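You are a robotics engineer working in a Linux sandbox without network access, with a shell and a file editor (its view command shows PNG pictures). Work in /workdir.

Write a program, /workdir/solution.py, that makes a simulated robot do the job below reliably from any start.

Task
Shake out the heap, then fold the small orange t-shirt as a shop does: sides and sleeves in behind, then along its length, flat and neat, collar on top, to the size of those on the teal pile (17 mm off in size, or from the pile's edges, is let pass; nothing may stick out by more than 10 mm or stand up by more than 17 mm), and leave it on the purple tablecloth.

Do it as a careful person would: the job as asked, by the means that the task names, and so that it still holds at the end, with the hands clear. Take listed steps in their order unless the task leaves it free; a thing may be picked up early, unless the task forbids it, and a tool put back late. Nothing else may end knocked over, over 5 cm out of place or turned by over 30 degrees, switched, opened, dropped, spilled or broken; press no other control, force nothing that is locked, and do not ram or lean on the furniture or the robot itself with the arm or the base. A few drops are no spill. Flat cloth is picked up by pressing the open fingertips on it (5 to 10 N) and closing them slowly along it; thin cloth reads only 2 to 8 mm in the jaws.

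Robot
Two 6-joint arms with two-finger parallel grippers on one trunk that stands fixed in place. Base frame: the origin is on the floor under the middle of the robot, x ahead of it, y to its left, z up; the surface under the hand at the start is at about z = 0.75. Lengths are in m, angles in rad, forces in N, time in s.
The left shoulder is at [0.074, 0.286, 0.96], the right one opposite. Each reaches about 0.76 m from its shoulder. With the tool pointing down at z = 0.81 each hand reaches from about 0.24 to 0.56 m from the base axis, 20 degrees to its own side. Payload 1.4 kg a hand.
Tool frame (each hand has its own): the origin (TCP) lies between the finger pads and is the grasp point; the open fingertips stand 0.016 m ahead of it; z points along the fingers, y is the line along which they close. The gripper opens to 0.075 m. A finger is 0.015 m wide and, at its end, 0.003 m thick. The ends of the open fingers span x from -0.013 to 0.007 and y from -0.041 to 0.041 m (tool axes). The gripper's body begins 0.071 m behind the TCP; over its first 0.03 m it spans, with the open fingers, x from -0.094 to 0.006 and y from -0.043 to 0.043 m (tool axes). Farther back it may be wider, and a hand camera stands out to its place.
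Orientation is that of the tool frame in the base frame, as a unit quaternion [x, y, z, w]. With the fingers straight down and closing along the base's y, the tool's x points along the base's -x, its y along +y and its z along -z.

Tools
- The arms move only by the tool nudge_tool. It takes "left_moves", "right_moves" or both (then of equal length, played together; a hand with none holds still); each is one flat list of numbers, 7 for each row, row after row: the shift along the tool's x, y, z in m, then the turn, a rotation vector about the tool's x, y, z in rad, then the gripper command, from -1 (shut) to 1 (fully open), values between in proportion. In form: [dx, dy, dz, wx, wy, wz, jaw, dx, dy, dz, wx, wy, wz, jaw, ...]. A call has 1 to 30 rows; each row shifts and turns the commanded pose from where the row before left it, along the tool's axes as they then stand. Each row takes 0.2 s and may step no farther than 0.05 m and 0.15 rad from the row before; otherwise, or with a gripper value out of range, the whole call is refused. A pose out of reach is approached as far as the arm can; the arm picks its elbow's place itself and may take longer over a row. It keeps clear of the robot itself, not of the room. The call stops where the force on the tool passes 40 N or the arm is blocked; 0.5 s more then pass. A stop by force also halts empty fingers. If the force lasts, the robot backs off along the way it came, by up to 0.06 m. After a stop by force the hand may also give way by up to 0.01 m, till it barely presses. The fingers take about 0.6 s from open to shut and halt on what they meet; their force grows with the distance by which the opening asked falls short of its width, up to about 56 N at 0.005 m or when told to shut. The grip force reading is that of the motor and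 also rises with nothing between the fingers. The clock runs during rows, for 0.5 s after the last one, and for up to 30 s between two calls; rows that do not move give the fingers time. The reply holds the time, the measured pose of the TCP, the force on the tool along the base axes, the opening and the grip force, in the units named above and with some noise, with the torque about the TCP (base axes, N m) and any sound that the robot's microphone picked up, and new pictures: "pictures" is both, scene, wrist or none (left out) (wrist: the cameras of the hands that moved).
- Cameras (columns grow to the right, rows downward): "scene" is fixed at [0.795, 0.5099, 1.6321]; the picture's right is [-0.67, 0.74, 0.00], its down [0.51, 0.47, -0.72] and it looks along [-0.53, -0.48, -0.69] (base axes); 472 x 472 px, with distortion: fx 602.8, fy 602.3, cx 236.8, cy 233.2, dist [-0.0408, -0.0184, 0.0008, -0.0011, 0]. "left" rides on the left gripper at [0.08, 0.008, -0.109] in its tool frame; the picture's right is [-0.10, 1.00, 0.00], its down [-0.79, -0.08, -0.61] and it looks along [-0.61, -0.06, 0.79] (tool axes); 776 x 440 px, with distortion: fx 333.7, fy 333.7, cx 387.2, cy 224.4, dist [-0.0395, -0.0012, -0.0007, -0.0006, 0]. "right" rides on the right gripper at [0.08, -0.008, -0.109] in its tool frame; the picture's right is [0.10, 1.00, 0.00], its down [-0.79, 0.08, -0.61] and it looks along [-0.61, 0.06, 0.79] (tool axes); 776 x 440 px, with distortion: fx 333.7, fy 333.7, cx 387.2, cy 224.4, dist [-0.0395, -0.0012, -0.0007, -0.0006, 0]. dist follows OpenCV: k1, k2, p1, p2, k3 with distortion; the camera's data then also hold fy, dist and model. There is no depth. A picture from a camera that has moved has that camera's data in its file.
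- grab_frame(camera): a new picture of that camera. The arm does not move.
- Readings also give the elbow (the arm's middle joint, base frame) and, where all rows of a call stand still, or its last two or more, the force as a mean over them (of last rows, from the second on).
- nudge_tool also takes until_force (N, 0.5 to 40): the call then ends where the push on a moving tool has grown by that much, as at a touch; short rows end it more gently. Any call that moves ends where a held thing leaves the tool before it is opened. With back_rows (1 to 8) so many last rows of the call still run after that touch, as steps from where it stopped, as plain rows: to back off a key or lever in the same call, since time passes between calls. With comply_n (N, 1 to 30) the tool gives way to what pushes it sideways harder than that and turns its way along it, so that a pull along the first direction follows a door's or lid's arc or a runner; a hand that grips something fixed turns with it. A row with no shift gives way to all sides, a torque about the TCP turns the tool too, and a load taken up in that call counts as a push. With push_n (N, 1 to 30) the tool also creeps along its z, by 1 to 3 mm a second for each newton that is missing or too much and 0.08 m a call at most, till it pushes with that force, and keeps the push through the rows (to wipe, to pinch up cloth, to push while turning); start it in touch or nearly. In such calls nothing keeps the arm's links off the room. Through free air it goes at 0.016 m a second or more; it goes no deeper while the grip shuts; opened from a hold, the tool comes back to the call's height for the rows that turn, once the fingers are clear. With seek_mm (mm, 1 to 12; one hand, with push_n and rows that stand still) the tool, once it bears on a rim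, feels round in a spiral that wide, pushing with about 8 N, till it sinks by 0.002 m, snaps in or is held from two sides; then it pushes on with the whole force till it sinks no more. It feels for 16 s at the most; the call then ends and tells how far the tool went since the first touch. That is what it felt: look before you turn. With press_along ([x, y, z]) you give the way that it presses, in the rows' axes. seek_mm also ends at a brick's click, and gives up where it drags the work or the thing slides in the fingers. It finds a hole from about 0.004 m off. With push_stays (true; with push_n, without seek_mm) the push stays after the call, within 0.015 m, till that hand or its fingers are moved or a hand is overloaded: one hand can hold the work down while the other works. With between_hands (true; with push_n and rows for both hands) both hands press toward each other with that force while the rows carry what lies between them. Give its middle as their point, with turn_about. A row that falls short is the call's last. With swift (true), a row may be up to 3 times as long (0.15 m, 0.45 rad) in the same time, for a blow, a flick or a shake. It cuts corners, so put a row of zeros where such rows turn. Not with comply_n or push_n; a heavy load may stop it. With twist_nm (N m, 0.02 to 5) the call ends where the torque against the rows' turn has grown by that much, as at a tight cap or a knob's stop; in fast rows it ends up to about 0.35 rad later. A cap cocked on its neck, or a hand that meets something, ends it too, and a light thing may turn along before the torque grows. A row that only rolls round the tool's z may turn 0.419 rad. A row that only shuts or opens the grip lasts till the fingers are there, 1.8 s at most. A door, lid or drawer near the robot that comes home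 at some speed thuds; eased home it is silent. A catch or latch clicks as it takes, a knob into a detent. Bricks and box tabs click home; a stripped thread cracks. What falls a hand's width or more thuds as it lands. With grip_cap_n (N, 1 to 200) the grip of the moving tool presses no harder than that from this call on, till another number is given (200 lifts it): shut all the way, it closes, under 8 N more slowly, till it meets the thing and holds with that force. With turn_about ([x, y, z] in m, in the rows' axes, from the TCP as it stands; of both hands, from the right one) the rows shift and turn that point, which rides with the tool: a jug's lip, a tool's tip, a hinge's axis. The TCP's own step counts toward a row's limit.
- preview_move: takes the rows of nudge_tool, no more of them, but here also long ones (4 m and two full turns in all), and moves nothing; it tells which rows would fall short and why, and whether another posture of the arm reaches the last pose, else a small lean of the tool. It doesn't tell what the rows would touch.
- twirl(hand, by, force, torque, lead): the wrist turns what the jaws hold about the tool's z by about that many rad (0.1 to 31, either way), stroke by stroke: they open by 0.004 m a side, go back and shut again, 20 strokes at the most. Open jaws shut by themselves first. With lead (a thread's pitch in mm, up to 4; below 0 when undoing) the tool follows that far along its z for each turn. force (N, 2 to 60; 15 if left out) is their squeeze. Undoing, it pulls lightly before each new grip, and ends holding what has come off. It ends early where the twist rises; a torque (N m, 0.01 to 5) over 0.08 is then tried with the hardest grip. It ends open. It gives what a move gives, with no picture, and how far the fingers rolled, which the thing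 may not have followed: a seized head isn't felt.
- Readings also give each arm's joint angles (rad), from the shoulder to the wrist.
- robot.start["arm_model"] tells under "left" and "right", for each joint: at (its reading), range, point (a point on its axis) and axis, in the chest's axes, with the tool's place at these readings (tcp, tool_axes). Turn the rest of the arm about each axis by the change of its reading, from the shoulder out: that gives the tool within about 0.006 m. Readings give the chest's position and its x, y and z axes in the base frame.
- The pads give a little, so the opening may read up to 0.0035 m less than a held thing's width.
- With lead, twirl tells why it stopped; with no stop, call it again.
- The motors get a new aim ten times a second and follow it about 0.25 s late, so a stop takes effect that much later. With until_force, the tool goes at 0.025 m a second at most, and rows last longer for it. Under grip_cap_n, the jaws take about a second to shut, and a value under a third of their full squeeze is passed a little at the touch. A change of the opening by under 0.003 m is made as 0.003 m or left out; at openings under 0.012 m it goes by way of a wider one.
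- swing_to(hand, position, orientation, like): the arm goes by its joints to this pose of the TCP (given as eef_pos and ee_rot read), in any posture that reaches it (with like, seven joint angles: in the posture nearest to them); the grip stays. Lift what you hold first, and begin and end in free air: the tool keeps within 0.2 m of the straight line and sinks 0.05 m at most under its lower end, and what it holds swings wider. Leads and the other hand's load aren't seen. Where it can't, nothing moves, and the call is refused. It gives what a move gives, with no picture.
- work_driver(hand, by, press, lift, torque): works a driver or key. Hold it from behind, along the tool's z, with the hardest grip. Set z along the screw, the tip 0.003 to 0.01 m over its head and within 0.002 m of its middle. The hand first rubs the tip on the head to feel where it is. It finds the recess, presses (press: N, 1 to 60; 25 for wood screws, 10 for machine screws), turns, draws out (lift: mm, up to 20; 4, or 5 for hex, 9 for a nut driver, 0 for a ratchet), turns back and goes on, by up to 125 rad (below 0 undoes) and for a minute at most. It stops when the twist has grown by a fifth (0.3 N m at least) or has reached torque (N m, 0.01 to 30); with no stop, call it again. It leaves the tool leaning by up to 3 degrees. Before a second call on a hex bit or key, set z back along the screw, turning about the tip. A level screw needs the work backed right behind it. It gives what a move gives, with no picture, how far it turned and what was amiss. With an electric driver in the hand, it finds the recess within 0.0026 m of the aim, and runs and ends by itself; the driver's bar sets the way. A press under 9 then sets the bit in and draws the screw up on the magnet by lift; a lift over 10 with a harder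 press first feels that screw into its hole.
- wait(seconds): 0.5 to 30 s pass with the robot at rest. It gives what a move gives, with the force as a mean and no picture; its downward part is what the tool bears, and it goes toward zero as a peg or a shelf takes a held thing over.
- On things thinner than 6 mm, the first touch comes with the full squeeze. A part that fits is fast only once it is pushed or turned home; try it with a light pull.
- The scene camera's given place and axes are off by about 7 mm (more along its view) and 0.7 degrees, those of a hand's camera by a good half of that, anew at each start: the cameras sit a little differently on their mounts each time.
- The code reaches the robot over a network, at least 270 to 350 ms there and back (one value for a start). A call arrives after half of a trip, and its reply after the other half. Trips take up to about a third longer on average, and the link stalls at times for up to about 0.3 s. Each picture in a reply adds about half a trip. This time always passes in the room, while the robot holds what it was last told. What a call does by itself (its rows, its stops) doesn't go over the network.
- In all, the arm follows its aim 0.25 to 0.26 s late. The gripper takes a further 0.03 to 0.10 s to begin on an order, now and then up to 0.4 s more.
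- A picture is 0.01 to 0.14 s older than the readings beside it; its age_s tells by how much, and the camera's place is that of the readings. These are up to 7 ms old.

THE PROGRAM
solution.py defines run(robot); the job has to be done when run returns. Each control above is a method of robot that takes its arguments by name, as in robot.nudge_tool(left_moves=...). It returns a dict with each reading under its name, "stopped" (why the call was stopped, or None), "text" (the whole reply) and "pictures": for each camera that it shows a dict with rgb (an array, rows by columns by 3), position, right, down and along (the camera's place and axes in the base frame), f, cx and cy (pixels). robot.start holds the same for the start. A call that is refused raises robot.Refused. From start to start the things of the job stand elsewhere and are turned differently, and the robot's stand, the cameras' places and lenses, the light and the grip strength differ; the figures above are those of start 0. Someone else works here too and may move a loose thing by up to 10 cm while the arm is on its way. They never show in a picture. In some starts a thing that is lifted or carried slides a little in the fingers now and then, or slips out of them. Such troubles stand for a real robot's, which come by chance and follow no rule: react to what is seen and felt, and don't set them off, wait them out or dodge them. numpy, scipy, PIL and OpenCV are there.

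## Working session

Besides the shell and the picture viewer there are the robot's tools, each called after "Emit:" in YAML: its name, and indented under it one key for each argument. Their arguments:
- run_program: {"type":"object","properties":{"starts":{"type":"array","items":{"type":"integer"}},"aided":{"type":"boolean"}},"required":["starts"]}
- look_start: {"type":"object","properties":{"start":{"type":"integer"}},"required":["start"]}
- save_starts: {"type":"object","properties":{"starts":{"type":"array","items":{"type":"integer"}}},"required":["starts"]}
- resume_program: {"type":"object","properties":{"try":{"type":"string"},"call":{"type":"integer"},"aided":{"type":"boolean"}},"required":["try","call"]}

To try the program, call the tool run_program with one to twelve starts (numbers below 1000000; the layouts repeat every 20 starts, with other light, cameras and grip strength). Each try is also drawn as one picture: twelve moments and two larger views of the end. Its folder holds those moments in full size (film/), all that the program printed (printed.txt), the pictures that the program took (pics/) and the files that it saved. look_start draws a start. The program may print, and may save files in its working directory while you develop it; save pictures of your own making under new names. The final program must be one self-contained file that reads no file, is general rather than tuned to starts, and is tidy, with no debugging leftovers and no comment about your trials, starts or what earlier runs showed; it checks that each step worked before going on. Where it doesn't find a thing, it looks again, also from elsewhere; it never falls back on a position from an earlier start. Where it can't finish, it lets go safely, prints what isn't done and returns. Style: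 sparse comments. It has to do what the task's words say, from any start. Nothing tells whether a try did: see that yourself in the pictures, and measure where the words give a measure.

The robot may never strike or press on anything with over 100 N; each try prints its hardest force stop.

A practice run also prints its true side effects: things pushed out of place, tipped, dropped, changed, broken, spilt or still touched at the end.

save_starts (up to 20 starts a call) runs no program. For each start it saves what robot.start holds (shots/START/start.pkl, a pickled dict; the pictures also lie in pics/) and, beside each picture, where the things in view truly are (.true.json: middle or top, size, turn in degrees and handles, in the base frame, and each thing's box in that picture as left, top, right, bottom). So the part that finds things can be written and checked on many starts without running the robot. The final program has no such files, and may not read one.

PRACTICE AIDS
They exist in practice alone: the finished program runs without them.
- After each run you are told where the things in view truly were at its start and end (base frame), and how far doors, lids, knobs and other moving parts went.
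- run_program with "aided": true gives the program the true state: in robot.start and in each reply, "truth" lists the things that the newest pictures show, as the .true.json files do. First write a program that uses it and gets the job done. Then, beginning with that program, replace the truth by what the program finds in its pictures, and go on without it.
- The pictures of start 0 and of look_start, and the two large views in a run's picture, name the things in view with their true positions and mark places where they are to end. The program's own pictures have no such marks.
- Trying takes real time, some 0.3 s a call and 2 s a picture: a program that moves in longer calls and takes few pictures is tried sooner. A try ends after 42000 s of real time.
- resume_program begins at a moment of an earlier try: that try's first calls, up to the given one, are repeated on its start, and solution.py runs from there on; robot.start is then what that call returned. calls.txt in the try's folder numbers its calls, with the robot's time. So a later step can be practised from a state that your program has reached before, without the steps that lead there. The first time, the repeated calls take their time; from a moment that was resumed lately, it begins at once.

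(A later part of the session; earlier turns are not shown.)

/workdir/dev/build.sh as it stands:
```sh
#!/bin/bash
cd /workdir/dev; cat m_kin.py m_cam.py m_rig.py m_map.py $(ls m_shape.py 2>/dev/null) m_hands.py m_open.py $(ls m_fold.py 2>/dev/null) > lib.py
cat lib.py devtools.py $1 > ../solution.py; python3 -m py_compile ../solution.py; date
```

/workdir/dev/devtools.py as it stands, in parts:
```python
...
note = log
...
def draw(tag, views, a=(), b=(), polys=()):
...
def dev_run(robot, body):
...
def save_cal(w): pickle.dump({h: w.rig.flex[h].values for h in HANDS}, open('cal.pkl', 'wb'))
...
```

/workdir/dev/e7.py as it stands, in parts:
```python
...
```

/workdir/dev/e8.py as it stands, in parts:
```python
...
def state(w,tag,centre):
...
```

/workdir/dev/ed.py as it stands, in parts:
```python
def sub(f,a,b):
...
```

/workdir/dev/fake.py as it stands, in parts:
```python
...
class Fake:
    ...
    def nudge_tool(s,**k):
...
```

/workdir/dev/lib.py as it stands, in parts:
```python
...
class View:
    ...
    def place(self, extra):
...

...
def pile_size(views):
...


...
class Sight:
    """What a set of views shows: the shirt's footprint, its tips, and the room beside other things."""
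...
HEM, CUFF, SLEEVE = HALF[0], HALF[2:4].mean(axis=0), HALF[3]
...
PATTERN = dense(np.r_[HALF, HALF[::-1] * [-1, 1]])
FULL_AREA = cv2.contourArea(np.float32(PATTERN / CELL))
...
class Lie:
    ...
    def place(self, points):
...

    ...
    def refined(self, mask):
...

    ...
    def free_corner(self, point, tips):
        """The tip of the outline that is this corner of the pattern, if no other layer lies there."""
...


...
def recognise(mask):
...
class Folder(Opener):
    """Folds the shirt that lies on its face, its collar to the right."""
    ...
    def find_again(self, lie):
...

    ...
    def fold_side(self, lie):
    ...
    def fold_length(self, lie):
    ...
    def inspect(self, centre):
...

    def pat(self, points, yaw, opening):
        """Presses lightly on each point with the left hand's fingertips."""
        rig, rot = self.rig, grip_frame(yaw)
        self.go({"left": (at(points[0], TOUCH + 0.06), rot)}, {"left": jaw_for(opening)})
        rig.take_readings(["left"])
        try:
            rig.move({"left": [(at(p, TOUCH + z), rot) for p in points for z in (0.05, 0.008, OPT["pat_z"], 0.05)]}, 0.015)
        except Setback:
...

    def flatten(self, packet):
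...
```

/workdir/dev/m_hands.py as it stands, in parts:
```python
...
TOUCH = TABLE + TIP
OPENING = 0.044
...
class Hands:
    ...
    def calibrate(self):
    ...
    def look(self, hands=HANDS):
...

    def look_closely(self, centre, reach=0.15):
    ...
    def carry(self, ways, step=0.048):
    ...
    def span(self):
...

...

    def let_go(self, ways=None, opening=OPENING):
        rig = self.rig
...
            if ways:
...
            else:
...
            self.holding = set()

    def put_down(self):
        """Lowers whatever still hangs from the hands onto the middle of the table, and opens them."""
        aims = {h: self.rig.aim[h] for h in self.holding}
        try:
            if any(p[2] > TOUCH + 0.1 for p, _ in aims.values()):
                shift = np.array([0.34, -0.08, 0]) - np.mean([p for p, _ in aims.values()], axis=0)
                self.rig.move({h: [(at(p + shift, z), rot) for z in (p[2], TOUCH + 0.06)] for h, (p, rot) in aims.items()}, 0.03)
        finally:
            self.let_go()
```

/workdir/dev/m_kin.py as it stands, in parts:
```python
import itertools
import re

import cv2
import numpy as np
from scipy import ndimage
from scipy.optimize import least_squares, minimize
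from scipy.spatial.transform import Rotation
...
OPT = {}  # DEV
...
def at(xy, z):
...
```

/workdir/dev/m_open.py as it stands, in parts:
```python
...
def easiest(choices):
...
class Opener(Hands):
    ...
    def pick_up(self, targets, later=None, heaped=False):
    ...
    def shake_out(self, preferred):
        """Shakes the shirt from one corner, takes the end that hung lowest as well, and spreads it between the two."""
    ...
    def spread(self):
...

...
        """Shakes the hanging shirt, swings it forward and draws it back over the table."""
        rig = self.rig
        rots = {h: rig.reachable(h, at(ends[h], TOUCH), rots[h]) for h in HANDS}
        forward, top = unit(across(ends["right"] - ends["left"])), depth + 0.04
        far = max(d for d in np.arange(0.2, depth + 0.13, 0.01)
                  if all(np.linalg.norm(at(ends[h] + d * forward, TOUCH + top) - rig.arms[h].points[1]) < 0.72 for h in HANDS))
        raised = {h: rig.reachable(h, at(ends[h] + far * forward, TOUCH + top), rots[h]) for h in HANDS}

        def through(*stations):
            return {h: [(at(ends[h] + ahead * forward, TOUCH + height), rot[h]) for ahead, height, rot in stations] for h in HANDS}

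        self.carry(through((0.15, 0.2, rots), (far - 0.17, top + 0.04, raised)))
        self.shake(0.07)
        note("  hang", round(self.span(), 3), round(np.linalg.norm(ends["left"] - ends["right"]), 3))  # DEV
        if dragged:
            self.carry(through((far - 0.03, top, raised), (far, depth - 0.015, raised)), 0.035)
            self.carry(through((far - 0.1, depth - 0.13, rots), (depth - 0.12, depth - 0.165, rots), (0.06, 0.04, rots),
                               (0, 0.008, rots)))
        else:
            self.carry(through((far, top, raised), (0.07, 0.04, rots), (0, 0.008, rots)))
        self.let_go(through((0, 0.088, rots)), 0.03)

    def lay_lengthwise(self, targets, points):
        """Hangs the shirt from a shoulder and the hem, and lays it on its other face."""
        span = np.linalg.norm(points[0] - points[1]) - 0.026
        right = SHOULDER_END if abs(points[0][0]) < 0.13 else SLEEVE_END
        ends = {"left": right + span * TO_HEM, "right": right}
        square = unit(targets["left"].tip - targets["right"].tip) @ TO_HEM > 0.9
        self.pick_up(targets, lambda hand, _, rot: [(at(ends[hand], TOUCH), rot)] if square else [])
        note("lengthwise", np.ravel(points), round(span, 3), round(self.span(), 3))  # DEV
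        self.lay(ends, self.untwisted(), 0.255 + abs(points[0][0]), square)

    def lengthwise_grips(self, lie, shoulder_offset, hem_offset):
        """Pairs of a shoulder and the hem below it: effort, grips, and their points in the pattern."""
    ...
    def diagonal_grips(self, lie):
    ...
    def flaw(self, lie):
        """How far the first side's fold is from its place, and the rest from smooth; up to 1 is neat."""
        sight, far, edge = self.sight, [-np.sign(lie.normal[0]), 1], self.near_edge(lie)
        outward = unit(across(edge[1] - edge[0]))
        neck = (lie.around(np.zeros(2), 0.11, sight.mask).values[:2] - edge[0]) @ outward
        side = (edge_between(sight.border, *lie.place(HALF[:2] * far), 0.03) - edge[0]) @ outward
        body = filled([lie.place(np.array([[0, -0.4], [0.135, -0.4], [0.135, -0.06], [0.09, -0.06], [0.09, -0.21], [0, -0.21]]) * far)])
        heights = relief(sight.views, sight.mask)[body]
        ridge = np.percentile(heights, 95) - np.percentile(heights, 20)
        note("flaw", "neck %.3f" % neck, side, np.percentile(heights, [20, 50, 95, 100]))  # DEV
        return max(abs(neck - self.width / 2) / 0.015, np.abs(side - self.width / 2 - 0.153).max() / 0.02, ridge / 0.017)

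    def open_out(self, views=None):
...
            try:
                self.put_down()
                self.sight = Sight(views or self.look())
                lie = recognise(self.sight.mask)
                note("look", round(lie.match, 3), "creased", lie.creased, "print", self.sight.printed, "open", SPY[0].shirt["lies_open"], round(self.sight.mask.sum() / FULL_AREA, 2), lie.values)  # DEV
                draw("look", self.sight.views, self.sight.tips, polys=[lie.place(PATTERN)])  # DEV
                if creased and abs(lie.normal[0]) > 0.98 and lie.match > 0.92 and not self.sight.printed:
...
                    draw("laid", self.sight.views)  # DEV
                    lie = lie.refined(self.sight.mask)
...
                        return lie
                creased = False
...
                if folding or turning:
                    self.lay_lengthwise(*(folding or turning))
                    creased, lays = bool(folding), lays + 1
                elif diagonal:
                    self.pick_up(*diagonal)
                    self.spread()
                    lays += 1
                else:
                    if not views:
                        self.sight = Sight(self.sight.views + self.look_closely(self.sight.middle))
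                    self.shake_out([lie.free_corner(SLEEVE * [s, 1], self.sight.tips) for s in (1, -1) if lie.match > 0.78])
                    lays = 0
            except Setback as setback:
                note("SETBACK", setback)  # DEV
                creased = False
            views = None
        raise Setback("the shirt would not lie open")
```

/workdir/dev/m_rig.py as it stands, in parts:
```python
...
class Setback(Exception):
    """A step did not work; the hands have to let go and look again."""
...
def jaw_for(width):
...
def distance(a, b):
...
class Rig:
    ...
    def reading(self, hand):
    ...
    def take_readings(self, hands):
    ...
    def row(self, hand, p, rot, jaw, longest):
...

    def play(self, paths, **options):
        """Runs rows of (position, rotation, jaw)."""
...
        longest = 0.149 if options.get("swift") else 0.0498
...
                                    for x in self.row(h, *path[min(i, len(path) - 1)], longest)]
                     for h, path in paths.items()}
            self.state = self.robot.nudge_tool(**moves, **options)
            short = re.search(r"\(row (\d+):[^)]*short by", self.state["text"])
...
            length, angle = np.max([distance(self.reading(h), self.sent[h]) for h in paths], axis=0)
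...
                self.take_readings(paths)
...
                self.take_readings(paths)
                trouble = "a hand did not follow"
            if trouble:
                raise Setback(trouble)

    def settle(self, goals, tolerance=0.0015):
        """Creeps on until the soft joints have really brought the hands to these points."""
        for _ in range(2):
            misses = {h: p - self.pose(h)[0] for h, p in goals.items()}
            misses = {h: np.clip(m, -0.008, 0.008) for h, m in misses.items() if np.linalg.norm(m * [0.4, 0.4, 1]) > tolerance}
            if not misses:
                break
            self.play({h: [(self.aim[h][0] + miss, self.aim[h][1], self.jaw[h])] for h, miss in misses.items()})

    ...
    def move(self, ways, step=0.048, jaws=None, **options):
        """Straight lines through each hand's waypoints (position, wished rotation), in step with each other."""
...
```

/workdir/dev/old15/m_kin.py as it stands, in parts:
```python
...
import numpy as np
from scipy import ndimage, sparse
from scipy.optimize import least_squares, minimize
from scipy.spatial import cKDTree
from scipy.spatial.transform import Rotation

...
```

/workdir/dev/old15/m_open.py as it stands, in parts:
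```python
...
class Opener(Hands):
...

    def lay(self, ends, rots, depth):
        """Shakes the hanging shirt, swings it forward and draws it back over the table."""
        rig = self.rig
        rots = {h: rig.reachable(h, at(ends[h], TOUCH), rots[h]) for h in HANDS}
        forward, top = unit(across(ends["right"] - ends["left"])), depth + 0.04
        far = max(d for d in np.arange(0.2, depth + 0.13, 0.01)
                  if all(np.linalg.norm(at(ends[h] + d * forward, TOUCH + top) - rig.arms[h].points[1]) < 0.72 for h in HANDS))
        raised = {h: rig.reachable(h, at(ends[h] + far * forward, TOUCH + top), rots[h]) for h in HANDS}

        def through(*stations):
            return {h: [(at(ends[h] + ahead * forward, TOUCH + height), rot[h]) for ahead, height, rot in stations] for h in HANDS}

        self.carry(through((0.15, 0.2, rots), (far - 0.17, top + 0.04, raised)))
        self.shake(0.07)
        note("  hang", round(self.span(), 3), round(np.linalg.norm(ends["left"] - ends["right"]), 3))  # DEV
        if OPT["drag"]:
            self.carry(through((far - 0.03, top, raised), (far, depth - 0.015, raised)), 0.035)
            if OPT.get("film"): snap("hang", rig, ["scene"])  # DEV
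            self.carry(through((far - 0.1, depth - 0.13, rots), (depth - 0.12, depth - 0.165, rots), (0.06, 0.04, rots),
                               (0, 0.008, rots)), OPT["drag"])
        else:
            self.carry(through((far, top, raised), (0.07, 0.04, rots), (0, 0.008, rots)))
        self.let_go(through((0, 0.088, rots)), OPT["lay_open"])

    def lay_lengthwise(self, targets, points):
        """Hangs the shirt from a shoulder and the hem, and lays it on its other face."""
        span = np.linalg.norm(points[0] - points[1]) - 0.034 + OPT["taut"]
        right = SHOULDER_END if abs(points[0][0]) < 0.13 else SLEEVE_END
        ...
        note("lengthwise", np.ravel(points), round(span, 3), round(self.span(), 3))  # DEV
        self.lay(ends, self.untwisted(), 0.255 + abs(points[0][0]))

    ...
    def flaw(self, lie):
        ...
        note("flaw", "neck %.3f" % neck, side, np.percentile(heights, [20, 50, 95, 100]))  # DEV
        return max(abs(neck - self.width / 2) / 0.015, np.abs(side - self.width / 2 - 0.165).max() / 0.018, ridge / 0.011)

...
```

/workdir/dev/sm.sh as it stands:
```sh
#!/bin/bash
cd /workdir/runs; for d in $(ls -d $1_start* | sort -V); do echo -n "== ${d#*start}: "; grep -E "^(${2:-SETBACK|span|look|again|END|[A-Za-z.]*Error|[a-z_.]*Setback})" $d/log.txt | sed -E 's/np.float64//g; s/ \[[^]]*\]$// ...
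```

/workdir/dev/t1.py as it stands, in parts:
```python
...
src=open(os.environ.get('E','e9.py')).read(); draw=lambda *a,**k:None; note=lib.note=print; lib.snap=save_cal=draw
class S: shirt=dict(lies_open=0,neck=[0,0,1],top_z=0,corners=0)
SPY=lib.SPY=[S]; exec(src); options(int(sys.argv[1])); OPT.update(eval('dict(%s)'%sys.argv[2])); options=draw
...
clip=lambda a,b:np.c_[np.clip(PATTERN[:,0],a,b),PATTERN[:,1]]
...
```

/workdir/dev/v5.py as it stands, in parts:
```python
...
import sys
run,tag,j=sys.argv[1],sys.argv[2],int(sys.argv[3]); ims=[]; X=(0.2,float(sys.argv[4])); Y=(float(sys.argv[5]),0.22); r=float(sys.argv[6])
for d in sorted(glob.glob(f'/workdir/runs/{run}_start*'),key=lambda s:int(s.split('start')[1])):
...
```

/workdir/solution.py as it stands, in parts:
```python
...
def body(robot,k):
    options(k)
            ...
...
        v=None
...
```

```bash
cd /workdir/dev; mkdir -p old15; cp m_*.py e9.py old15/; cat > /tmp/ed1.py <<'E'
from ed import *
sub('m_kin.py','import itertools\n','import itertools\nimport re\n')
sub('m_kin.py','from scipy import ndimage, sparse\n','from scipy import ndimage\n')
sub('m_kin.py','from scipy.spatial import cKDTree\n','')
span('m_rig.py','    def play(','    def settle(','''    def play(self, paths, **options):
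        """Runs rows of (position, rotation, jaw)."""
        count, done, shortfalls = max(map(len, paths.values())), 0, 0
        longest = 0.149 if options.get("swift") else 0.0498
        while done < count:
            moves = {h + "_moves": [x for i in range(done, min(count, done + 30))
                                    for x in self.row(h, *path[min(i, len(path) - 1)], longest)]
                     for h, path in paths.items()}
            self.state = self.robot.nudge_tool(**moves, **options)
            short = re.search(r"\\(row (\\d+):[^)]*short by", self.state["text"])
            done, shortfalls = done + (int(short[1]) if short else 30), shortfalls + bool(short)
            length, angle = np.max([distance(self.reading(h), self.sent[h]) for h in paths], axis=0)
            trouble = self.state["stopped"] or (shortfalls > 2 and "a pose was out of reach")
            if trouble or short or "push_n" in options:
                self.take_readings(paths)
            elif length > 0.035 or angle > 0.15:
                self.take_readings(paths)
                trouble = "a hand did not follow"
            if trouble:
                raise Setback(trouble)

''')
span('m_hands.py','    def let_go(','    def put_down(','''    def rise(self, hands):
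        aims = {h: self.rig.aim[h] for h in hands}
        self.rig.move({h: [(at(p, np.clip(TOUCH + 0.15, p[2], p[2] + 0.08)), rot)] for h, (p, rot) in aims.items()}, 0.02)

    def let_go(self, ways=None, opening=OPENING):
        rig = self.rig
        if self.holding:
            rig.play({h: [(*rig.aim[h], jaw_for(opening))] for h in self.holding})
            if ways:
                rig.move(ways, 0.02)
            else:
                self.rise(self.holding)
            rig.take_readings(self.holding)
            self.holding = set()

''')
sub('m_open.py','def lay(self, ends, rots, depth):','def lay(self, ends, rots, depth, dragged=False):')
span('m_open.py','        if OPT["drag"]:','        else:\n            self.carry(through((far, top','''        if dragged:
            self.carry(through((far - 0.03, top, raised), (far, depth - 0.015, raised)), 0.035)
            self.carry(through((far - 0.1, depth - 0.13, rots), (depth - 0.12, depth - 0.165, rots), (0.06, 0.04, rots),
                               (0, 0.008, rots)))
''')
sub('m_open.py','OPT["lay_open"]','0.03')
sub('m_open.py','- 0.034 + OPT["taut"]','- 0.026')
sub('m_open.py','0.255 + abs(points[0][0]))','0.255 + abs(points[0][0]), square)')
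sub('m_open.py','np.abs(side - self.width / 2 - 0.165).max() / 0.018, ridge / 0.011)','np.abs(side - self.width / 2 - 0.153).max() / 0.02, ridge / 0.017)')
span('m_open.py','    def open_out(',None,'''    def open_out(self, views=None):
        creased, lays = False, np.inf
        for turn_number in range(OPT["rounds"]):
            patience = 1 + max(0, turn_number - OPT["patient"]) / 8
            try:
                self.put_down()
                self.sight = Sight(views or self.look())
                lie = recognise(self.sight.mask)
                note("look", round(lie.match, 3), "creased", lie.creased, "print", self.sight.printed, "open", SPY[0].shirt["lies_open"], round(self.sight.mask.sum() / FULL_AREA, 2), lie.values)  # DEV
                draw("look", self.sight.views, self.sight.tips, polys=[lie.place(PATTERN)])  # DEV
                if creased and abs(lie.normal[0]) > 0.98 and lie.match > 0.92 and not self.sight.printed:
                    self.sight = Sight(self.sight.views + self.look_closely(self.sight.middle, 0.18))
                    draw("laid", self.sight.views)  # DEV
                    lie = lie.refined(self.sight.mask)
                    if self.flaw(lie) < patience:
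                        return lie
                creased = False
                known = lays < np.inf and lie.match > 0.84
                lies_open = known and self.sight.printed and self.sight.mask.sum() / FULL_AREA > 1 - 0.125 * patience
                folding = lies_open and easiest(self.lengthwise_grips(lie, self.width / 2 + 0.016, self.width / 2 + 0.009))
                turning = known and lays < 5 and not folding and easiest(self.lengthwise_grips(lie, 0.165, 0.14))
                diagonal = known and lays < 5 and not folding and not turning and easiest(self.diagonal_grips(lie))
                if folding or turning:
                    self.lay_lengthwise(*(folding or turning))
                    creased, lays = bool(folding), lays + 1
                elif diagonal:
                    self.pick_up(*diagonal)
                    self.spread()
                    lays += 1
                else:
                    if not views:
                        self.sight = Sight(self.sight.views + self.look_closely(self.sight.middle))
                    self.shake_out([lie.free_corner(SLEEVE * [s, 1], self.sight.tips) for s in (1, -1) if lie.match > 0.78])
                    lays = 0
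            except Setback as setback:
                note("SETBACK", setback)  # DEV
                creased = False
            views = None
        raise Setback("the shirt would not lie open")
''')
sub('m_fold.py','''        rig.take_readings(["left"])
        rig.move({"left": [(at(p, TOUCH + z), rot) for p in points for z in (0.05, 0.008, OPT["pat_z"], 0.05)]}, 0.015)
''','''        rig.take_readings(["left"])
        try:
            rig.move({"left": [(at(p, TOUCH + z), rot) for p in points for z in (0.05, 0.008, OPT["pat_z"], 0.05)]}, 0.015)
        except Setback:
            self.rise(["left"])
''')
E
python3 /tmp/ed1.py 2>&1 || PYTHONPATH=. python3 /tmp/ed1.py
cat > e9.py <<'E'
def options(k,attempt=0):
    i=([4,6,8,10,11,3,5,7,9,13,14,2].index(k)+7*attempt)%12
    st,sp,sr=[((0,0.9),(0.008,0.022),0.018),((0,0.5),(0.008,0.022),0.018),((0,0.9),(0.008,0.012),0.024)][i%3]
    OPT.update(rounds=14, patient=4,
      open=0.028, bite=0.010, side_tilt=st, spare=sp, side_rest=sr,
      top_in=0.015, top_skew=(0.2,2.45), top_twist=(0,0), top_bite=(0.013,0.012), top_open=0.03, top_h=0.06, top_spare=0.022, top_tilt=(0,0), top_sweep=0.04, top_rest=[0.018,0.024,0.03,0.038][i//3],
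      pat_z=[0.004,-0.008][i%2], pat_open=[0.02,0.014][i//2%2])
def body(robot,k):
    options(k)
    w=Folder(robot); v=w.calibrate(); save_cal(w); w.width,w.length=pile_size(v); note('pile',w.width,w.length)
    for attempt in range(2):
        options(k,attempt); note('OPT',OPT)
        try:
            lie=w.open_out(v)
            w.fold_side(lie)
            lie=w.find_again(lie); note('strip',SPY[0].shirt['top_z'])
            w.flatten(w.inspect(w.fold_length(lie))); draw('final',w.sight.views)
        except Setback as e: note('SETBACK outer',e); w.put_down()
        v=None
        if w.rig.state['time']>420: break
def run(robot): dev_run(robot,body)
E
./build.sh e9.py; grep -n "sparse\|cKDTree" lib.py; timeout 500 python3 t1.py 4 "" 2>&1 | cut -c1-150 | head -60
```

```text
Traceback (most recent call last):
  File "/tmp/ed1.py", line 1, in <module>
    from ed import *
ModuleNotFoundError: No module named 'ed'
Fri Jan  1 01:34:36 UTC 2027
pile 0.186 0.231
OPT {'rounds': 14, 'patient': 4, 'open': 0.028, 'bite': 0.01, 'side_tilt': (0, 0.9), 'spare': (0.008, 0.022), 'side_rest': 0.018, 'top_in': 0.015, 'to
look 0.191 creased True print False open 0 0.08 [ 0.292 -0.118  3.692  1.101 -0.197]
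  hover right [0.334 0.223] [0. 0.] 1 yaw 104 out 104 lean 38
  hover left [0.378 0.103] [0. 0.] 1 yaw 85 out 85 lean 0
span 0.47
  hang 0.47 0.47
look 1.0 creased True print False open 0 0.74 [ 0.14  -0.215  1.651  1.571 -0.115]
  hover left [ 0.535 -0.039] [0. 0.] 1 yaw 10 out 50 lean 38
  hover right [ 0.281 -0.439] [0. 0.] 1 yaw -116 out -116 lean 0
span 0.47
  hang 0.47 0.47
look 0.941 creased True print False open 0 0.67 [ 0.08  -0.396  2.499  0.824 -0.212]
  hover left [0.231 0.02 ] [0. 0.] 1 yaw -73 out 107 lean -10
  hover right [ 0.53  -0.146] [0. 0.] 1 yaw -34 out -34 lean 10
lengthwise [ 0.165 -0.052  0.155 -0.42 ] 0.342 0.342
  hang 0.342 0.342
look 1.0 creased True print False open 0 0.96 [ 0.41  -0.42   3.222 -0.08   0.18 ]
  hover left [ 0.518 -0.007] [0. 0.] 1 yaw -75 out 95 lean 27
  hover right [ 0.569 -0.337] [0. 0.] 1 yaw 95 out -85 lean 0
lengthwise [-0.165 -0.052 -0.14  -0.42 ] 0.343 0.334
  hang 0.343 0.343
look 1.0 creased True print True open 0 0.96 [ 0.41  -0.42   3.222 -0.08   0.18 ]
  hover left [ 0.481 -0.011] [0. 0.] 1 yaw 75 out 95 lean -10
  hover right [ 0.515 -0.369] [0. 0.] 1 yaw -85 out -85 lean 0
lengthwise [-0.109 -0.026 -0.102 -0.42 ] 0.368 0.36
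  hang 0.368 0.368
look 1.0 creased True print False open 0 0.79 [ 0.33  -0.27   3.142 -0.003  0.097]
flaw neck 0.096 [0.251 0.255] [0.022 0.022 0.022 0.022]
line [ 0.234  0.15   0.234 -0.24 ] [0.096 0.096]
  hover left [0.476 0.132] [0. 0.] 1 yaw -90 out 0 lean 0
  hover right [ 0.566 -0.158] [0. 0.] 1 yaw 70 out 0 lean 20
  widths [0.002, 0.002]
  folded to [0.364 0.132 0.784] [ 0.277 -0.155  0.787] [0.364 0.132 0.784] [ 0.277 -0.155  0.787]
again 1.0 [ 0.328 -0.27   3.139]
strip 0
edges [ 0.236  0.15   0.236 -0.24   0.422  0.15   0.422 -0.24 ] widths [0.186 0.186] len 0.4280000001032073
line [ 0.236 -0.047  0.422 -0.047]
  hover left [ 0.252 -0.247] [0. 0.] 1 yaw -79 out -90 lean 38
  hover right [ 0.404 -0.248] [0. 0.] 1 yaw 50 out -90 lean 10
  widths [0.002, 0.002]
  folded to [0.261 0.131 0.784] [0.397 0.132 0.784] [0.261 0.131 0.784] [0.397 0.132 0.784]
Traceback (most recent call last):
  File "/workdir/dev/t1.py", line 21, in <module>
    body(Fake(verbose=len(sys.argv)>3),0)
    ~~~~^^^^^^^^^^^^^^^^^^^^^^^^^^^^^^^^^
  File "<string>", line 17, in body
  File "/workdir/dev/lib.py", line 1205, in inspect
    draw("packet", self.sight.views); note("packet", packet.size, "out %.3f hem %.3f top %.3f med %.3f" % (packet.sticks_out, packet.collar_lead, pack
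                                                                                                                                                      
IndexError: too many indices for array: array is 0-dimensional, but 2 were indexed
```

```bash
cd /workdir/dev; sed -i 's/corners=0/corners=np.random.rand(4,3)/' t1.py; timeout 500 python3 t1.py 4 "" 2>&1 | cut -c1-150 | sed -n '38,46p'
```

```text
line [ 0.236 -0.047  0.422 -0.047]
  hover left [ 0.252 -0.247] [0. 0.] 1 yaw -79 out -90 lean 38
  hover right [ 0.404 -0.248] [0. 0.] 1 yaw 50 out -90 lean 10
  widths [0.002, 0.002]
  folded to [0.261 0.131 0.784] [0.397 0.132 0.784] [0.261 0.131 0.784] [0.397 0.132 0.784]
packet [0.191 0.231] out 0.003 hem 0.000 top 0.041 med 0.022 0 1 [0.227 0.897]
packet [0.191 0.231] out 0.003 hem 0.000 top 0.041 med 0.022 0 1 [0.227 0.897]
packet [0.191 0.231] out 0.003 hem 0.000 top 0.041 med 0.022 0 1 [0.227 0.897]
packet [0.191 0.231] out 0.003 hem 0.000 top 0.041 med 0.022 0 1 [0.227 0.897]
```

Emit:
run_program:
  starts: [4,6,8,10,11,3,5,7,9,13,14,2]
  aided: true

```text
start 4: the program ran to its end; ended at 791 s after 325 calls; force stops 0; side effects: none; picture: runs/016_start4/film.png
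truly, at the start (base frame, m): purple tablecloth top [0.48, -0.14, 0.75], turned -90.0 degrees; small orange t-shirt middle [0.375, 0.148, 0.784], its own corners (two of the hem, then the upper outer ends) [[0.305, 0.14, 0.752], [0.363, 0.151, 0.751], [0.409, 0.051, 0.751], [0.323, 0.224, 0.751]], the middle of its top edge [0.463, 0.126, 0.752], 19% lying open; folded teal t-shirt middle [0.686, 0.072, 0.781], turned -62.0 degrees; folded teal t-shirt middle [0.688, 0.06, 0.76], turned -64.0 degrees
truly, at the end (base frame, m): purple tablecloth top [0.48, -0.14, 0.75], turned -90.0 degrees; small orange t-shirt middle [0.318, 0.068, 0.761], its own corners (two of the hem, then the upper outer ends) [[0.25, 0.145, 0.755], [0.379, 0.142, 0.759], [0.292, 0.057, 0.755], [0.344, 0.103, 0.766]], the middle of its top edge [0.336, 0.191, 0.761], 30% lying open
truly, parts that move: perfume bottle trigger turns from 0 (shut) to 16 (open) degrees: -0 at the start, -0 to -0 on the way, -0 at the end

start 6: the program ran to its end; ended at 822 s after 338 calls; force stops 0; side effects: none; picture: runs/016_start6/film.png
truly, at the start (base frame, m): purple tablecloth top [0.48, -0.14, 0.75], turned -90.0 degrees; small orange t-shirt middle [0.375, 0.148, 0.784], its own corners (two of the hem, then the upper outer ends) [[0.305, 0.14, 0.752], [0.363, 0.151, 0.751], [0.409, 0.051, 0.751], [0.323, 0.224, 0.751]], the middle of its top edge [0.463, 0.126, 0.752], 19% lying open; folded teal t-shirt middle [0.664, 0.122, 0.781], turned -77.0 degrees; folded teal t-shirt middle [0.666, 0.12, 0.76], turned -79.0 degrees
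truly, at the end (base frame, m): purple tablecloth top [0.48, -0.14, 0.75], turned -90.0 degrees; small orange t-shirt middle [0.405, -0.195, 0.754], its own corners (two of the hem, then the upper outer ends) [[0.528, 0.046, 0.758], [0.246, 0.014, 0.755], [0.319, -0.341, 0.761], [0.637, -0.279, 0.757]], the middle of its top edge [0.406, -0.387, 0.752], 90% lying open; folded teal t-shirt middle [0.666, 0.12, 0.76], turned -79.0 degrees; folded teal t-shirt middle [0.664, 0.122, 0.781], turned -77.0 degrees
truly, parts that move: perfume bottle trigger turns from 0 (shut) to 16 (open) degrees: -0 at the start, -0 to -0 on the way, -0 at the end

start 8: the program ran to its end; ended at 768 s after 328 calls; force stops 0; side effects: none; picture: runs/016_start8/film.png
truly, at the start (base frame, m): purple tablecloth top [0.48, -0.14, 0.75], turned -90.0 degrees; small orange t-shirt middle [0.375, 0.148, 0.784], its own corners (two of the hem, then the upper outer ends) [[0.305, 0.14, 0.752], [0.363, 0.151, 0.751], [0.409, 0.051, 0.751], [0.323, 0.224, 0.751]], the middle of its top edge [0.463, 0.126, 0.752], 19% lying open
truly, at the end (base frame, m): purple tablecloth top [0.48, -0.14, 0.75], turned -90.0 degrees; small orange t-shirt middle [0.316, 0.077, 0.762], its own corners (two of the hem, then the upper outer ends) [[0.266, 0.152, 0.756], [0.349, 0.159, 0.762], [0.284, 0.104, 0.755], [0.355, 0.125, 0.766]], the middle of its top edge [0.316, 0.188, 0.752], 29% lying open
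truly, parts that move: perfume bottle trigger turns from 0 (shut) to 16 (open) degrees: -0 at the start, -0 to -0 on the way, -0 at the end

start 10: the program ran to its end; ended at 616 s after 254 calls; force stops 0; side effects: none; picture: runs/016_start10/film.png
truly, at the start (base frame, m): purple tablecloth top [0.48, -0.14, 0.75], turned -90.0 degrees; small orange t-shirt middle [0.375, 0.148, 0.784], its own corners (two of the hem, then the upper outer ends) [[0.305, 0.14, 0.752], [0.363, 0.151, 0.751], [0.409, 0.051, 0.751], [0.323, 0.224, 0.751]], the middle of its top edge [0.463, 0.126, 0.752], 19% lying open; folded teal t-shirt middle [0.661, 0.094, 0.781], turned -106.0 degrees; folded teal t-shirt middle [0.657, 0.086, 0.76], turned -109.0 degrees
truly, at the end (base frame, m): purple tablecloth top [0.48, -0.14, 0.75], turned -90.0 degrees; small orange t-shirt middle [0.323, 0.052, 0.761], its own corners (two of the hem, then the upper outer ends) [[0.283, 0.138, 0.756], [0.353, 0.142, 0.761], [0.298, 0.008, 0.761], [0.354, 0.094, 0.76]], the middle of its top edge [0.35, 0.158, 0.753], 27% lying open
truly, parts that move: perfume bottle trigger turns from 0 (shut) to 16 (open) degrees: -0 at the start, -0 to -0 on the way, -0 at the end

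start 11: the program ran to its end; ended at 542 s after 214 calls; force stops 0; side effects: none; picture: runs/016_start11/film.png
truly, at the start (base frame, m): purple tablecloth top [0.48, -0.14, 0.75], turned -90.0 degrees; small orange t-shirt middle [0.375, 0.148, 0.784], its own corners (two of the hem, then the upper outer ends) [[0.305, 0.14, 0.752], [0.363, 0.151, 0.751], [0.409, 0.051, 0.751], [0.323, 0.224, 0.751]], the middle of its top edge [0.463, 0.126, 0.752], 19% lying open; folded teal t-shirt middle [0.669, 0.161, 0.781], turned -76.0 degrees; folded teal t-shirt middle [0.671, 0.159, 0.76], turned -79.0 degrees
truly, at the end (base frame, m): purple tablecloth top [0.48, -0.14, 0.75], turned -90.0 degrees; small orange t-shirt middle [0.334, 0.064, 0.762], its own corners (two of the hem, then the upper outer ends) [[0.288, 0.152, 0.756], [0.364, 0.156, 0.765], [0.313, 0.037, 0.763], [0.36, 0.086, 0.762]], the middle of its top edge [0.342, 0.166, 0.768], 28% lying open
truly, parts that move: perfume bottle trigger turns from 0 (shut) to 16 (open) degrees: -0 at the start, -0 to -0 on the way, -0 at the end

start 3: the program ran to its end; ended at 651 s after 271 calls; force stops 0; side effects: none; picture: runs/016_start3/film.png
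truly, at the start (base frame, m): purple tablecloth top [0.48, -0.14, 0.75], turned -90.0 degrees; small orange t-shirt middle [0.365, 0.132, 0.784], its own corners (two of the hem, then the upper outer ends) [[0.435, 0.139, 0.752], [0.377, 0.129, 0.751], [0.331, 0.229, 0.751], [0.417, 0.056, 0.751]], the middle of its top edge [0.277, 0.154, 0.752], 20% lying open; folded teal t-shirt middle [0.702, 0.141, 0.781], turned -97.0 degrees; folded teal t-shirt middle [0.7, 0.127, 0.76], turned -99.0 degrees
truly, at the end (base frame, m): purple tablecloth top [0.48, -0.14, 0.75], turned -90.0 degrees; small orange t-shirt middle [0.32, 0.085, 0.761], its own corners (two of the hem, then the upper outer ends) [[0.271, 0.157, 0.757], [0.362, 0.172, 0.759], [0.287, 0.072, 0.757], [0.351, 0.13, 0.766]], the middle of its top edge [0.332, 0.203, 0.752], 30% lying open
truly, parts that move: perfume bottle trigger turns from 0 (shut) to 16 (open) degrees: -0 at the start, -0 to -0 on the way, -0 at the end

start 5: the program ran to its end; ended at 438 s after 181 calls; force stops 0; side effects: none; picture: runs/016_start5/film.png
truly, at the start (base frame, m): purple tablecloth top [0.48, -0.14, 0.75], turned -90.0 degrees; small orange t-shirt middle [0.365, 0.132, 0.784], its own corners (two of the hem, then the upper outer ends) [[0.435, 0.139, 0.752], [0.377, 0.129, 0.751], [0.331, 0.229, 0.751], [0.417, 0.056, 0.751]], the middle of its top edge [0.277, 0.154, 0.752], 20% lying open; folded teal t-shirt middle [0.661, 0.133, 0.781], turned -110.0 degrees; folded teal t-shirt middle [0.656, 0.129, 0.76], turned -113.0 degrees
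truly, at the end (base frame, m): purple tablecloth top [0.48, -0.14, 0.75], turned -90.0 degrees; small orange t-shirt middle [0.327, 0.059, 0.761], its own corners (two of the hem, then the upper outer ends) [[0.284, 0.14, 0.757], [0.388, 0.154, 0.76], [0.309, 0.058, 0.755], [0.357, 0.11, 0.76]], the middle of its top edge [0.321, 0.174, 0.752], 30% lying open
truly, parts that move: perfume bottle trigger turns from 0 (shut) to 16 (open) degrees: -0 at the start, -0 to -0 on the way, -0 at the end

start 7: the program ran to its end; ended at 698 s after 281 calls; force stops 0; side effects: none; picture: runs/016_start7/film.png
truly, at the start (base frame, m): purple tablecloth top [0.48, -0.14, 0.75], turned -90.0 degrees; small orange t-shirt middle [0.365, 0.132, 0.784], its own corners (two of the hem, then the upper outer ends) [[0.435, 0.139, 0.752], [0.377, 0.129, 0.751], [0.331, 0.229, 0.751], [0.417, 0.056, 0.751]], the middle of its top edge [0.277, 0.154, 0.752], 20% lying open; folded teal t-shirt middle [0.683, 0.124, 0.781], turned -74.0 degrees; folded teal t-shirt middle [0.685, 0.122, 0.76], turned -77.0 degrees
truly, at the end (base frame, m): purple tablecloth top [0.48, -0.14, 0.75], turned -90.0 degrees; small orange t-shirt middle [0.335, 0.085, 0.761], its own corners (two of the hem, then the upper outer ends) [[0.29, 0.149, 0.76], [0.353, 0.157, 0.757], [0.296, 0.108, 0.758], [0.372, 0.137, 0.765]], the middle of its top edge [0.33, 0.205, 0.752], 30% lying open
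truly, parts that move: perfume bottle trigger turns from 0 (shut) to 16 (open) degrees: -0 at the start, -0 to -0 on the way, -0 at the end

start 9: the program ran to its end; ended at 718 s after 306 calls; force stops 0; side effects: none; picture: runs/016_start9/film.png
truly, at the start (base frame, m): purple tablecloth top [0.48, -0.14, 0.75], turned -90.0 degrees; small orange t-shirt middle [0.365, 0.132, 0.784], its own corners (two of the hem, then the upper outer ends) [[0.435, 0.139, 0.752], [0.377, 0.129, 0.751], [0.331, 0.229, 0.751], [0.417, 0.056, 0.751]], the middle of its top edge [0.277, 0.154, 0.752], 20% lying open; folded teal t-shirt middle [0.658, 0.125, 0.781], turned -64.0 degrees; folded teal t-shirt middle [0.661, 0.115, 0.76], turned -66.0 degrees
truly, at the end (base frame, m): purple tablecloth top [0.48, -0.14, 0.75], turned -90.0 degrees; small orange t-shirt middle [0.321, 0.072, 0.762], its own corners (two of the hem, then the upper outer ends) [[0.283, 0.147, 0.757], [0.374, 0.151, 0.759], [0.289, 0.072, 0.76], [0.359, 0.119, 0.764]], the middle of its top edge [0.334, 0.194, 0.752], 29% lying open
truly, parts that move: perfume bottle trigger turns from 0 (shut) to 16 (open) degrees: -0 at the start, -0 to -0 on the way, -0 at the end

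start 13: the program ran to its end; ended at 708 s after 296 calls; force stops 0; side effects: none; picture: runs/016_start13/film.png
truly, at the start (base frame, m): purple tablecloth top [0.48, -0.14, 0.75], turned -90.0 degrees; small orange t-shirt middle [0.365, 0.132, 0.784], its own corners (two of the hem, then the upper outer ends) [[0.435, 0.139, 0.752], [0.377, 0.129, 0.751], [0.331, 0.229, 0.751], [0.417, 0.056, 0.751]], the middle of its top edge [0.277, 0.154, 0.752], 20% lying open
truly, at the end (base frame, m): purple tablecloth top [0.48, -0.14, 0.75], turned -90.0 degrees; small orange t-shirt middle [0.319, 0.075, 0.761], its own corners (two of the hem, then the upper outer ends) [[0.292, 0.153, 0.757], [0.339, 0.146, 0.761], [0.284, 0.07, 0.762], [0.351, 0.106, 0.768]], the middle of its top edge [0.326, 0.192, 0.752], 28% lying open
truly, parts that move: perfume bottle trigger turns from 0 (shut) to 16 (open) degrees: -0 at the start, -0 to -0 on the way, -0 at the end

start 14: the program ran to its end; ended at 456 s after 187 calls; force stops 0; side effects: none; picture: runs/016_start14/film.png
truly, at the start (base frame, m): purple tablecloth top [0.48, -0.14, 0.75], turned -90.0 degrees; small orange t-shirt middle [0.365, 0.132, 0.784], its own corners (two of the hem, then the upper outer ends) [[0.435, 0.139, 0.752], [0.377, 0.129, 0.751], [0.331, 0.229, 0.751], [0.417, 0.056, 0.751]], the middle of its top edge [0.277, 0.154, 0.752], 20% lying open
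truly, at the end (base frame, m): purple tablecloth top [0.48, -0.14, 0.75], turned -90.0 degrees; small orange t-shirt middle [0.347, 0.055, 0.761], its own corners (two of the hem, then the upper outer ends) [[0.291, 0.133, 0.758], [0.432, 0.132, 0.76], [0.334, 0.055, 0.755], [0.382, 0.094, 0.762]], the middle of its top edge [0.357, 0.174, 0.752], 30% lying open
truly, parts that move: perfume bottle trigger turns from 0 (shut) to 16 (open) degrees: -0 at the start, -0 to -0 on the way, -0 at the end

start 2: the program ran to its end; ended at 625 s after 279 calls; force stops 0; side effects: none; picture: runs/016_start2/film.png
truly, at the start (base frame, m): purple tablecloth top [0.48, -0.14, 0.75], turned -90.0 degrees; small orange t-shirt middle [0.365, 0.132, 0.784], its own corners (two of the hem, then the upper outer ends) [[0.435, 0.139, 0.752], [0.377, 0.129, 0.751], [0.331, 0.229, 0.751], [0.417, 0.056, 0.751]], the middle of its top edge [0.277, 0.154, 0.752], 20% lying open; folded teal t-shirt middle [0.711, 0.134, 0.781], turned -94.0 degrees; folded teal t-shirt middle [0.709, 0.122, 0.76], turned -96.0 degrees
truly, at the end (base frame, m): purple tablecloth top [0.48, -0.14, 0.75], turned -90.0 degrees; small orange t-shirt middle [0.324, 0.089, 0.761], its own corners (two of the hem, then the upper outer ends) [[0.286, 0.147, 0.761], [0.345, 0.154, 0.757], [0.279, 0.116, 0.758], [0.369, 0.139, 0.764]], the middle of its top edge [0.33, 0.219, 0.752], 31% lying open
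truly, parts that move: perfume bottle trigger turns from 0 (shut) to 16 (open) degrees: -0 at the start, -0 to -0 on the way, -0 at the end
```

```bash
cd /workdir/dev; ./sm.sh 016 "SETBACK|flaw|again|strip|packet|[A-Za-z.]*Error" 105 | sed 's/;/\n   /g' | cut -c1-110
```

```text
== 2: flaw neck 0.090 [0.248 0.255]
   again 0.969
   strip 0.783
   packet [0.193 0.252] out 0.005 hem 0.023 top 0.032 med 0.022 0.783 0.752
   packet [0.197 0.251] out 0.008 hem 0.020 top 0.030 med 0.020 0.781 0.752
   
== 3: flaw neck 0.094 [0.239 0.248]
   again 0.956
   strip 0.781
   packet [0.207 0.235] out 0.013 hem 0.030 top 0.038 med 0.026 0.79 0.752
   packet [0.209 0.239] out 0.014 hem 0.034 top 0.036 med 0.024 0.786 0.752
   packet [0.211 0.239] out 0.014 hem 0.032 top 0.032 med 0.022 0.782 0.752
   packet [0.211 0.239] out 0.013 hem 0.032 top 0.032 med 0.022 0.782 0.752
   
== 4: flaw neck 0.094 [0.204 0.223]
   flaw neck 0.103 [0.256 0.253]
   again 0.962
   strip 0.789
   packet [0.214 0.201] out 0.012 hem 0.007 top 0.052 med 0.028 0.819 0.787
   packet [0.215 0.204] out 0.012 hem 0.011 top 0.050 med 0.026 0.82 0.787
   packet [0.215 0.245] out 0.016 hem 0.032 top 0.032 med 0.020 0.783 0.763
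   packet [0.215 0.245] out 0.014 hem 0.032 top 0.030 med 0.020 0.78 0.761
   
== 5: flaw neck 0.086 [0.23 0.24]
   again 0.959
   strip 0.777
   packet [0.201 0.238] out 0.004 hem 0.028 top 0.044 med 0.022 0.795 0.752
   packet [0.205 0.237] out 0.004 hem 0.027 top 0.034 med 0.022 0.785 0.752
   packet [0.206 0.236] out 0.003 hem 0.025 top 0.030 med 0.022 0.782 0.752
   
== 6: flaw neck 0.084 [0.2   0.222]
   flaw neck 0.086 [0.197 0.234]
   SETBACK outer the shirt would not lie open
   
== 7: flaw neck 0.089 [0.246 0.259]
   again 0.964
   strip 0.776
   packet [0.195 0.246] out 0.006 hem 0.017 top 0.042 med 0.024 0.794 0.752
   packet [0.197 0.246] out 0.004 hem 0.020 top 0.034 med 0.022 0.785 0.752
   packet [0.199 0.243] out 0.004 hem 0.016 top 0.028 med 0.022 0.78 0.752
   
== 8: flaw neck 0.094 [0.259 0.253]
   again 0.944
   strip 0.779
   SETBACK outer the shirt is out of reach
   flaw neck 0.086 [0.249 0.248]
   again 0.973
   strip 0.795
   packet [0.197 0.233] out 0.003 hem 0.027 top 0.042 med 0.026 0.792 0.752
   packet [0.197 0.236] out 0.004 hem 0.026 top 0.040 med 0.024 0.79 0.752
   packet [0.199 0.237] out 0.002 hem 0.028 top 0.030 med 0.024 0.78 0.752
   
== 9: flaw neck 0.093 [0.226 0.254]
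   again 0.951
   strip 0.783
   SETBACK outer the shirt is out of reach
   flaw neck 0.096 [0.246 0.253]
   again 0.966
   strip 0.787
   packet [0.2   0.201] out 0.005 hem 0.006 top 0.040 med 0.026 0.8 0.777
   packet [0.198 0.208] out 0.004 hem 0.005 top 0.040 med 0.024 0.799 0.78
   packet [0.199 0.242] out 0.004 hem 0.028 top 0.030 med 0.020 0.779 0.752
   
== 10: flaw neck 0.095 [0.256 0.253]
   again 0.969
   strip 0.79
   packet [0.195 0.203] out 0.005 hem 0.012 top 0.058 med 0.028 0.81 0.787
   packet [0.196 0.228] out 0.007 hem 0.036 top 0.044 med 0.022 0.795 0.759
   packet [0.195 0.229] out 0.005 hem 0.036 top 0.034 med 0.022 0.783 0.756
   packet [0.197 0.231] out 0.004 hem 0.024 top 0.030 med 0.022 0.78 0.753
   
== 11: flaw neck 0.102 [0.253 0.252]
   again 0.958
   strip 0.789
   packet [0.203 0.215] out 0.006 hem 0.029 top 0.046 med 0.026 0.796 0.767
   packet [0.205 0.219] out 0.008 hem 0.030 top 0.042 med 0.024 0.793 0.767
   packet [0.205 0.22 ] out 0.005 hem 0.033 top 0.032 med 0.024 0.786 0.766
   packet [0.206 0.224] out 0.007 hem 0.037 top 0.030 med 0.022 0.781 0.768
   
== 13: flaw neck 0.095 [0.249 0.252]
   again 0.944
   strip 0.777
   packet [0.188 0.229] out 0.003 hem 0.029 top 0.038 med 0.026 0.792 0.752
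   packet [0.192 0.235] out 0.003 hem 0.029 top 0.032 med 0.022 0.783 0.752
   packet [0.196 0.239] out 0.004 hem 0.028 top 0.026 med 0.020 0.777 0.752
   
== 14: flaw neck 0.095 [0.231 0.243]
   again 0.958
   strip 0.782
   packet [0.211 0.191] out 0.004 hem 0.018 top 0.044 med 0.030 0.802 0.787
   packet [0.211 0.202] out 0.004 hem 0.017 top 0.046 med 0.024 0.8 0.788
   packet [0.213 0.241] out 0.005 hem 0.046 top 0.030 med 0.020 0.781 0.752
   
```

```bash
cd /workdir/dev; sed -i 's/Y=(float(sys.argv\[5\]),0.22)/Y=(float(sys.argv[5]),0.245)/' v5.py; python3 v5.py 016 packet -1 0.47 -0.065 0.00085 4; cp ../pics/a.png ../pics/final16.png; python3 v5.py 016 packet 0 0.47 -0.065 0.00085 4; ls -la --time-style=full-iso ../runs/016_start*/log.txt | awk '{print $7,$9}'
```

```text
02:59:08.948120992 ../runs/016_start10/log.txt
02:50:21.685983373 ../runs/016_start11/log.txt
03:08:12.273640321 ../runs/016_start13/log.txt
02:36:13.673725188 ../runs/016_start14/log.txt
03:02:07.212112987 ../runs/016_start2/log.txt
03:02:29.888111968 ../runs/016_start3/log.txt
03:11:03.544088901 ../runs/016_start4/log.txt
02:34:46.976748217 ../runs/016_start5/log.txt
03:20:15.828064098 ../runs/016_start6/log.txt
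03:06:18.864101685 ../runs/016_start7/log.txt
03:06:38.476100804 ../runs/016_start8/log.txt
03:04:35.348106334 ../runs/016_start9/log.txt
```

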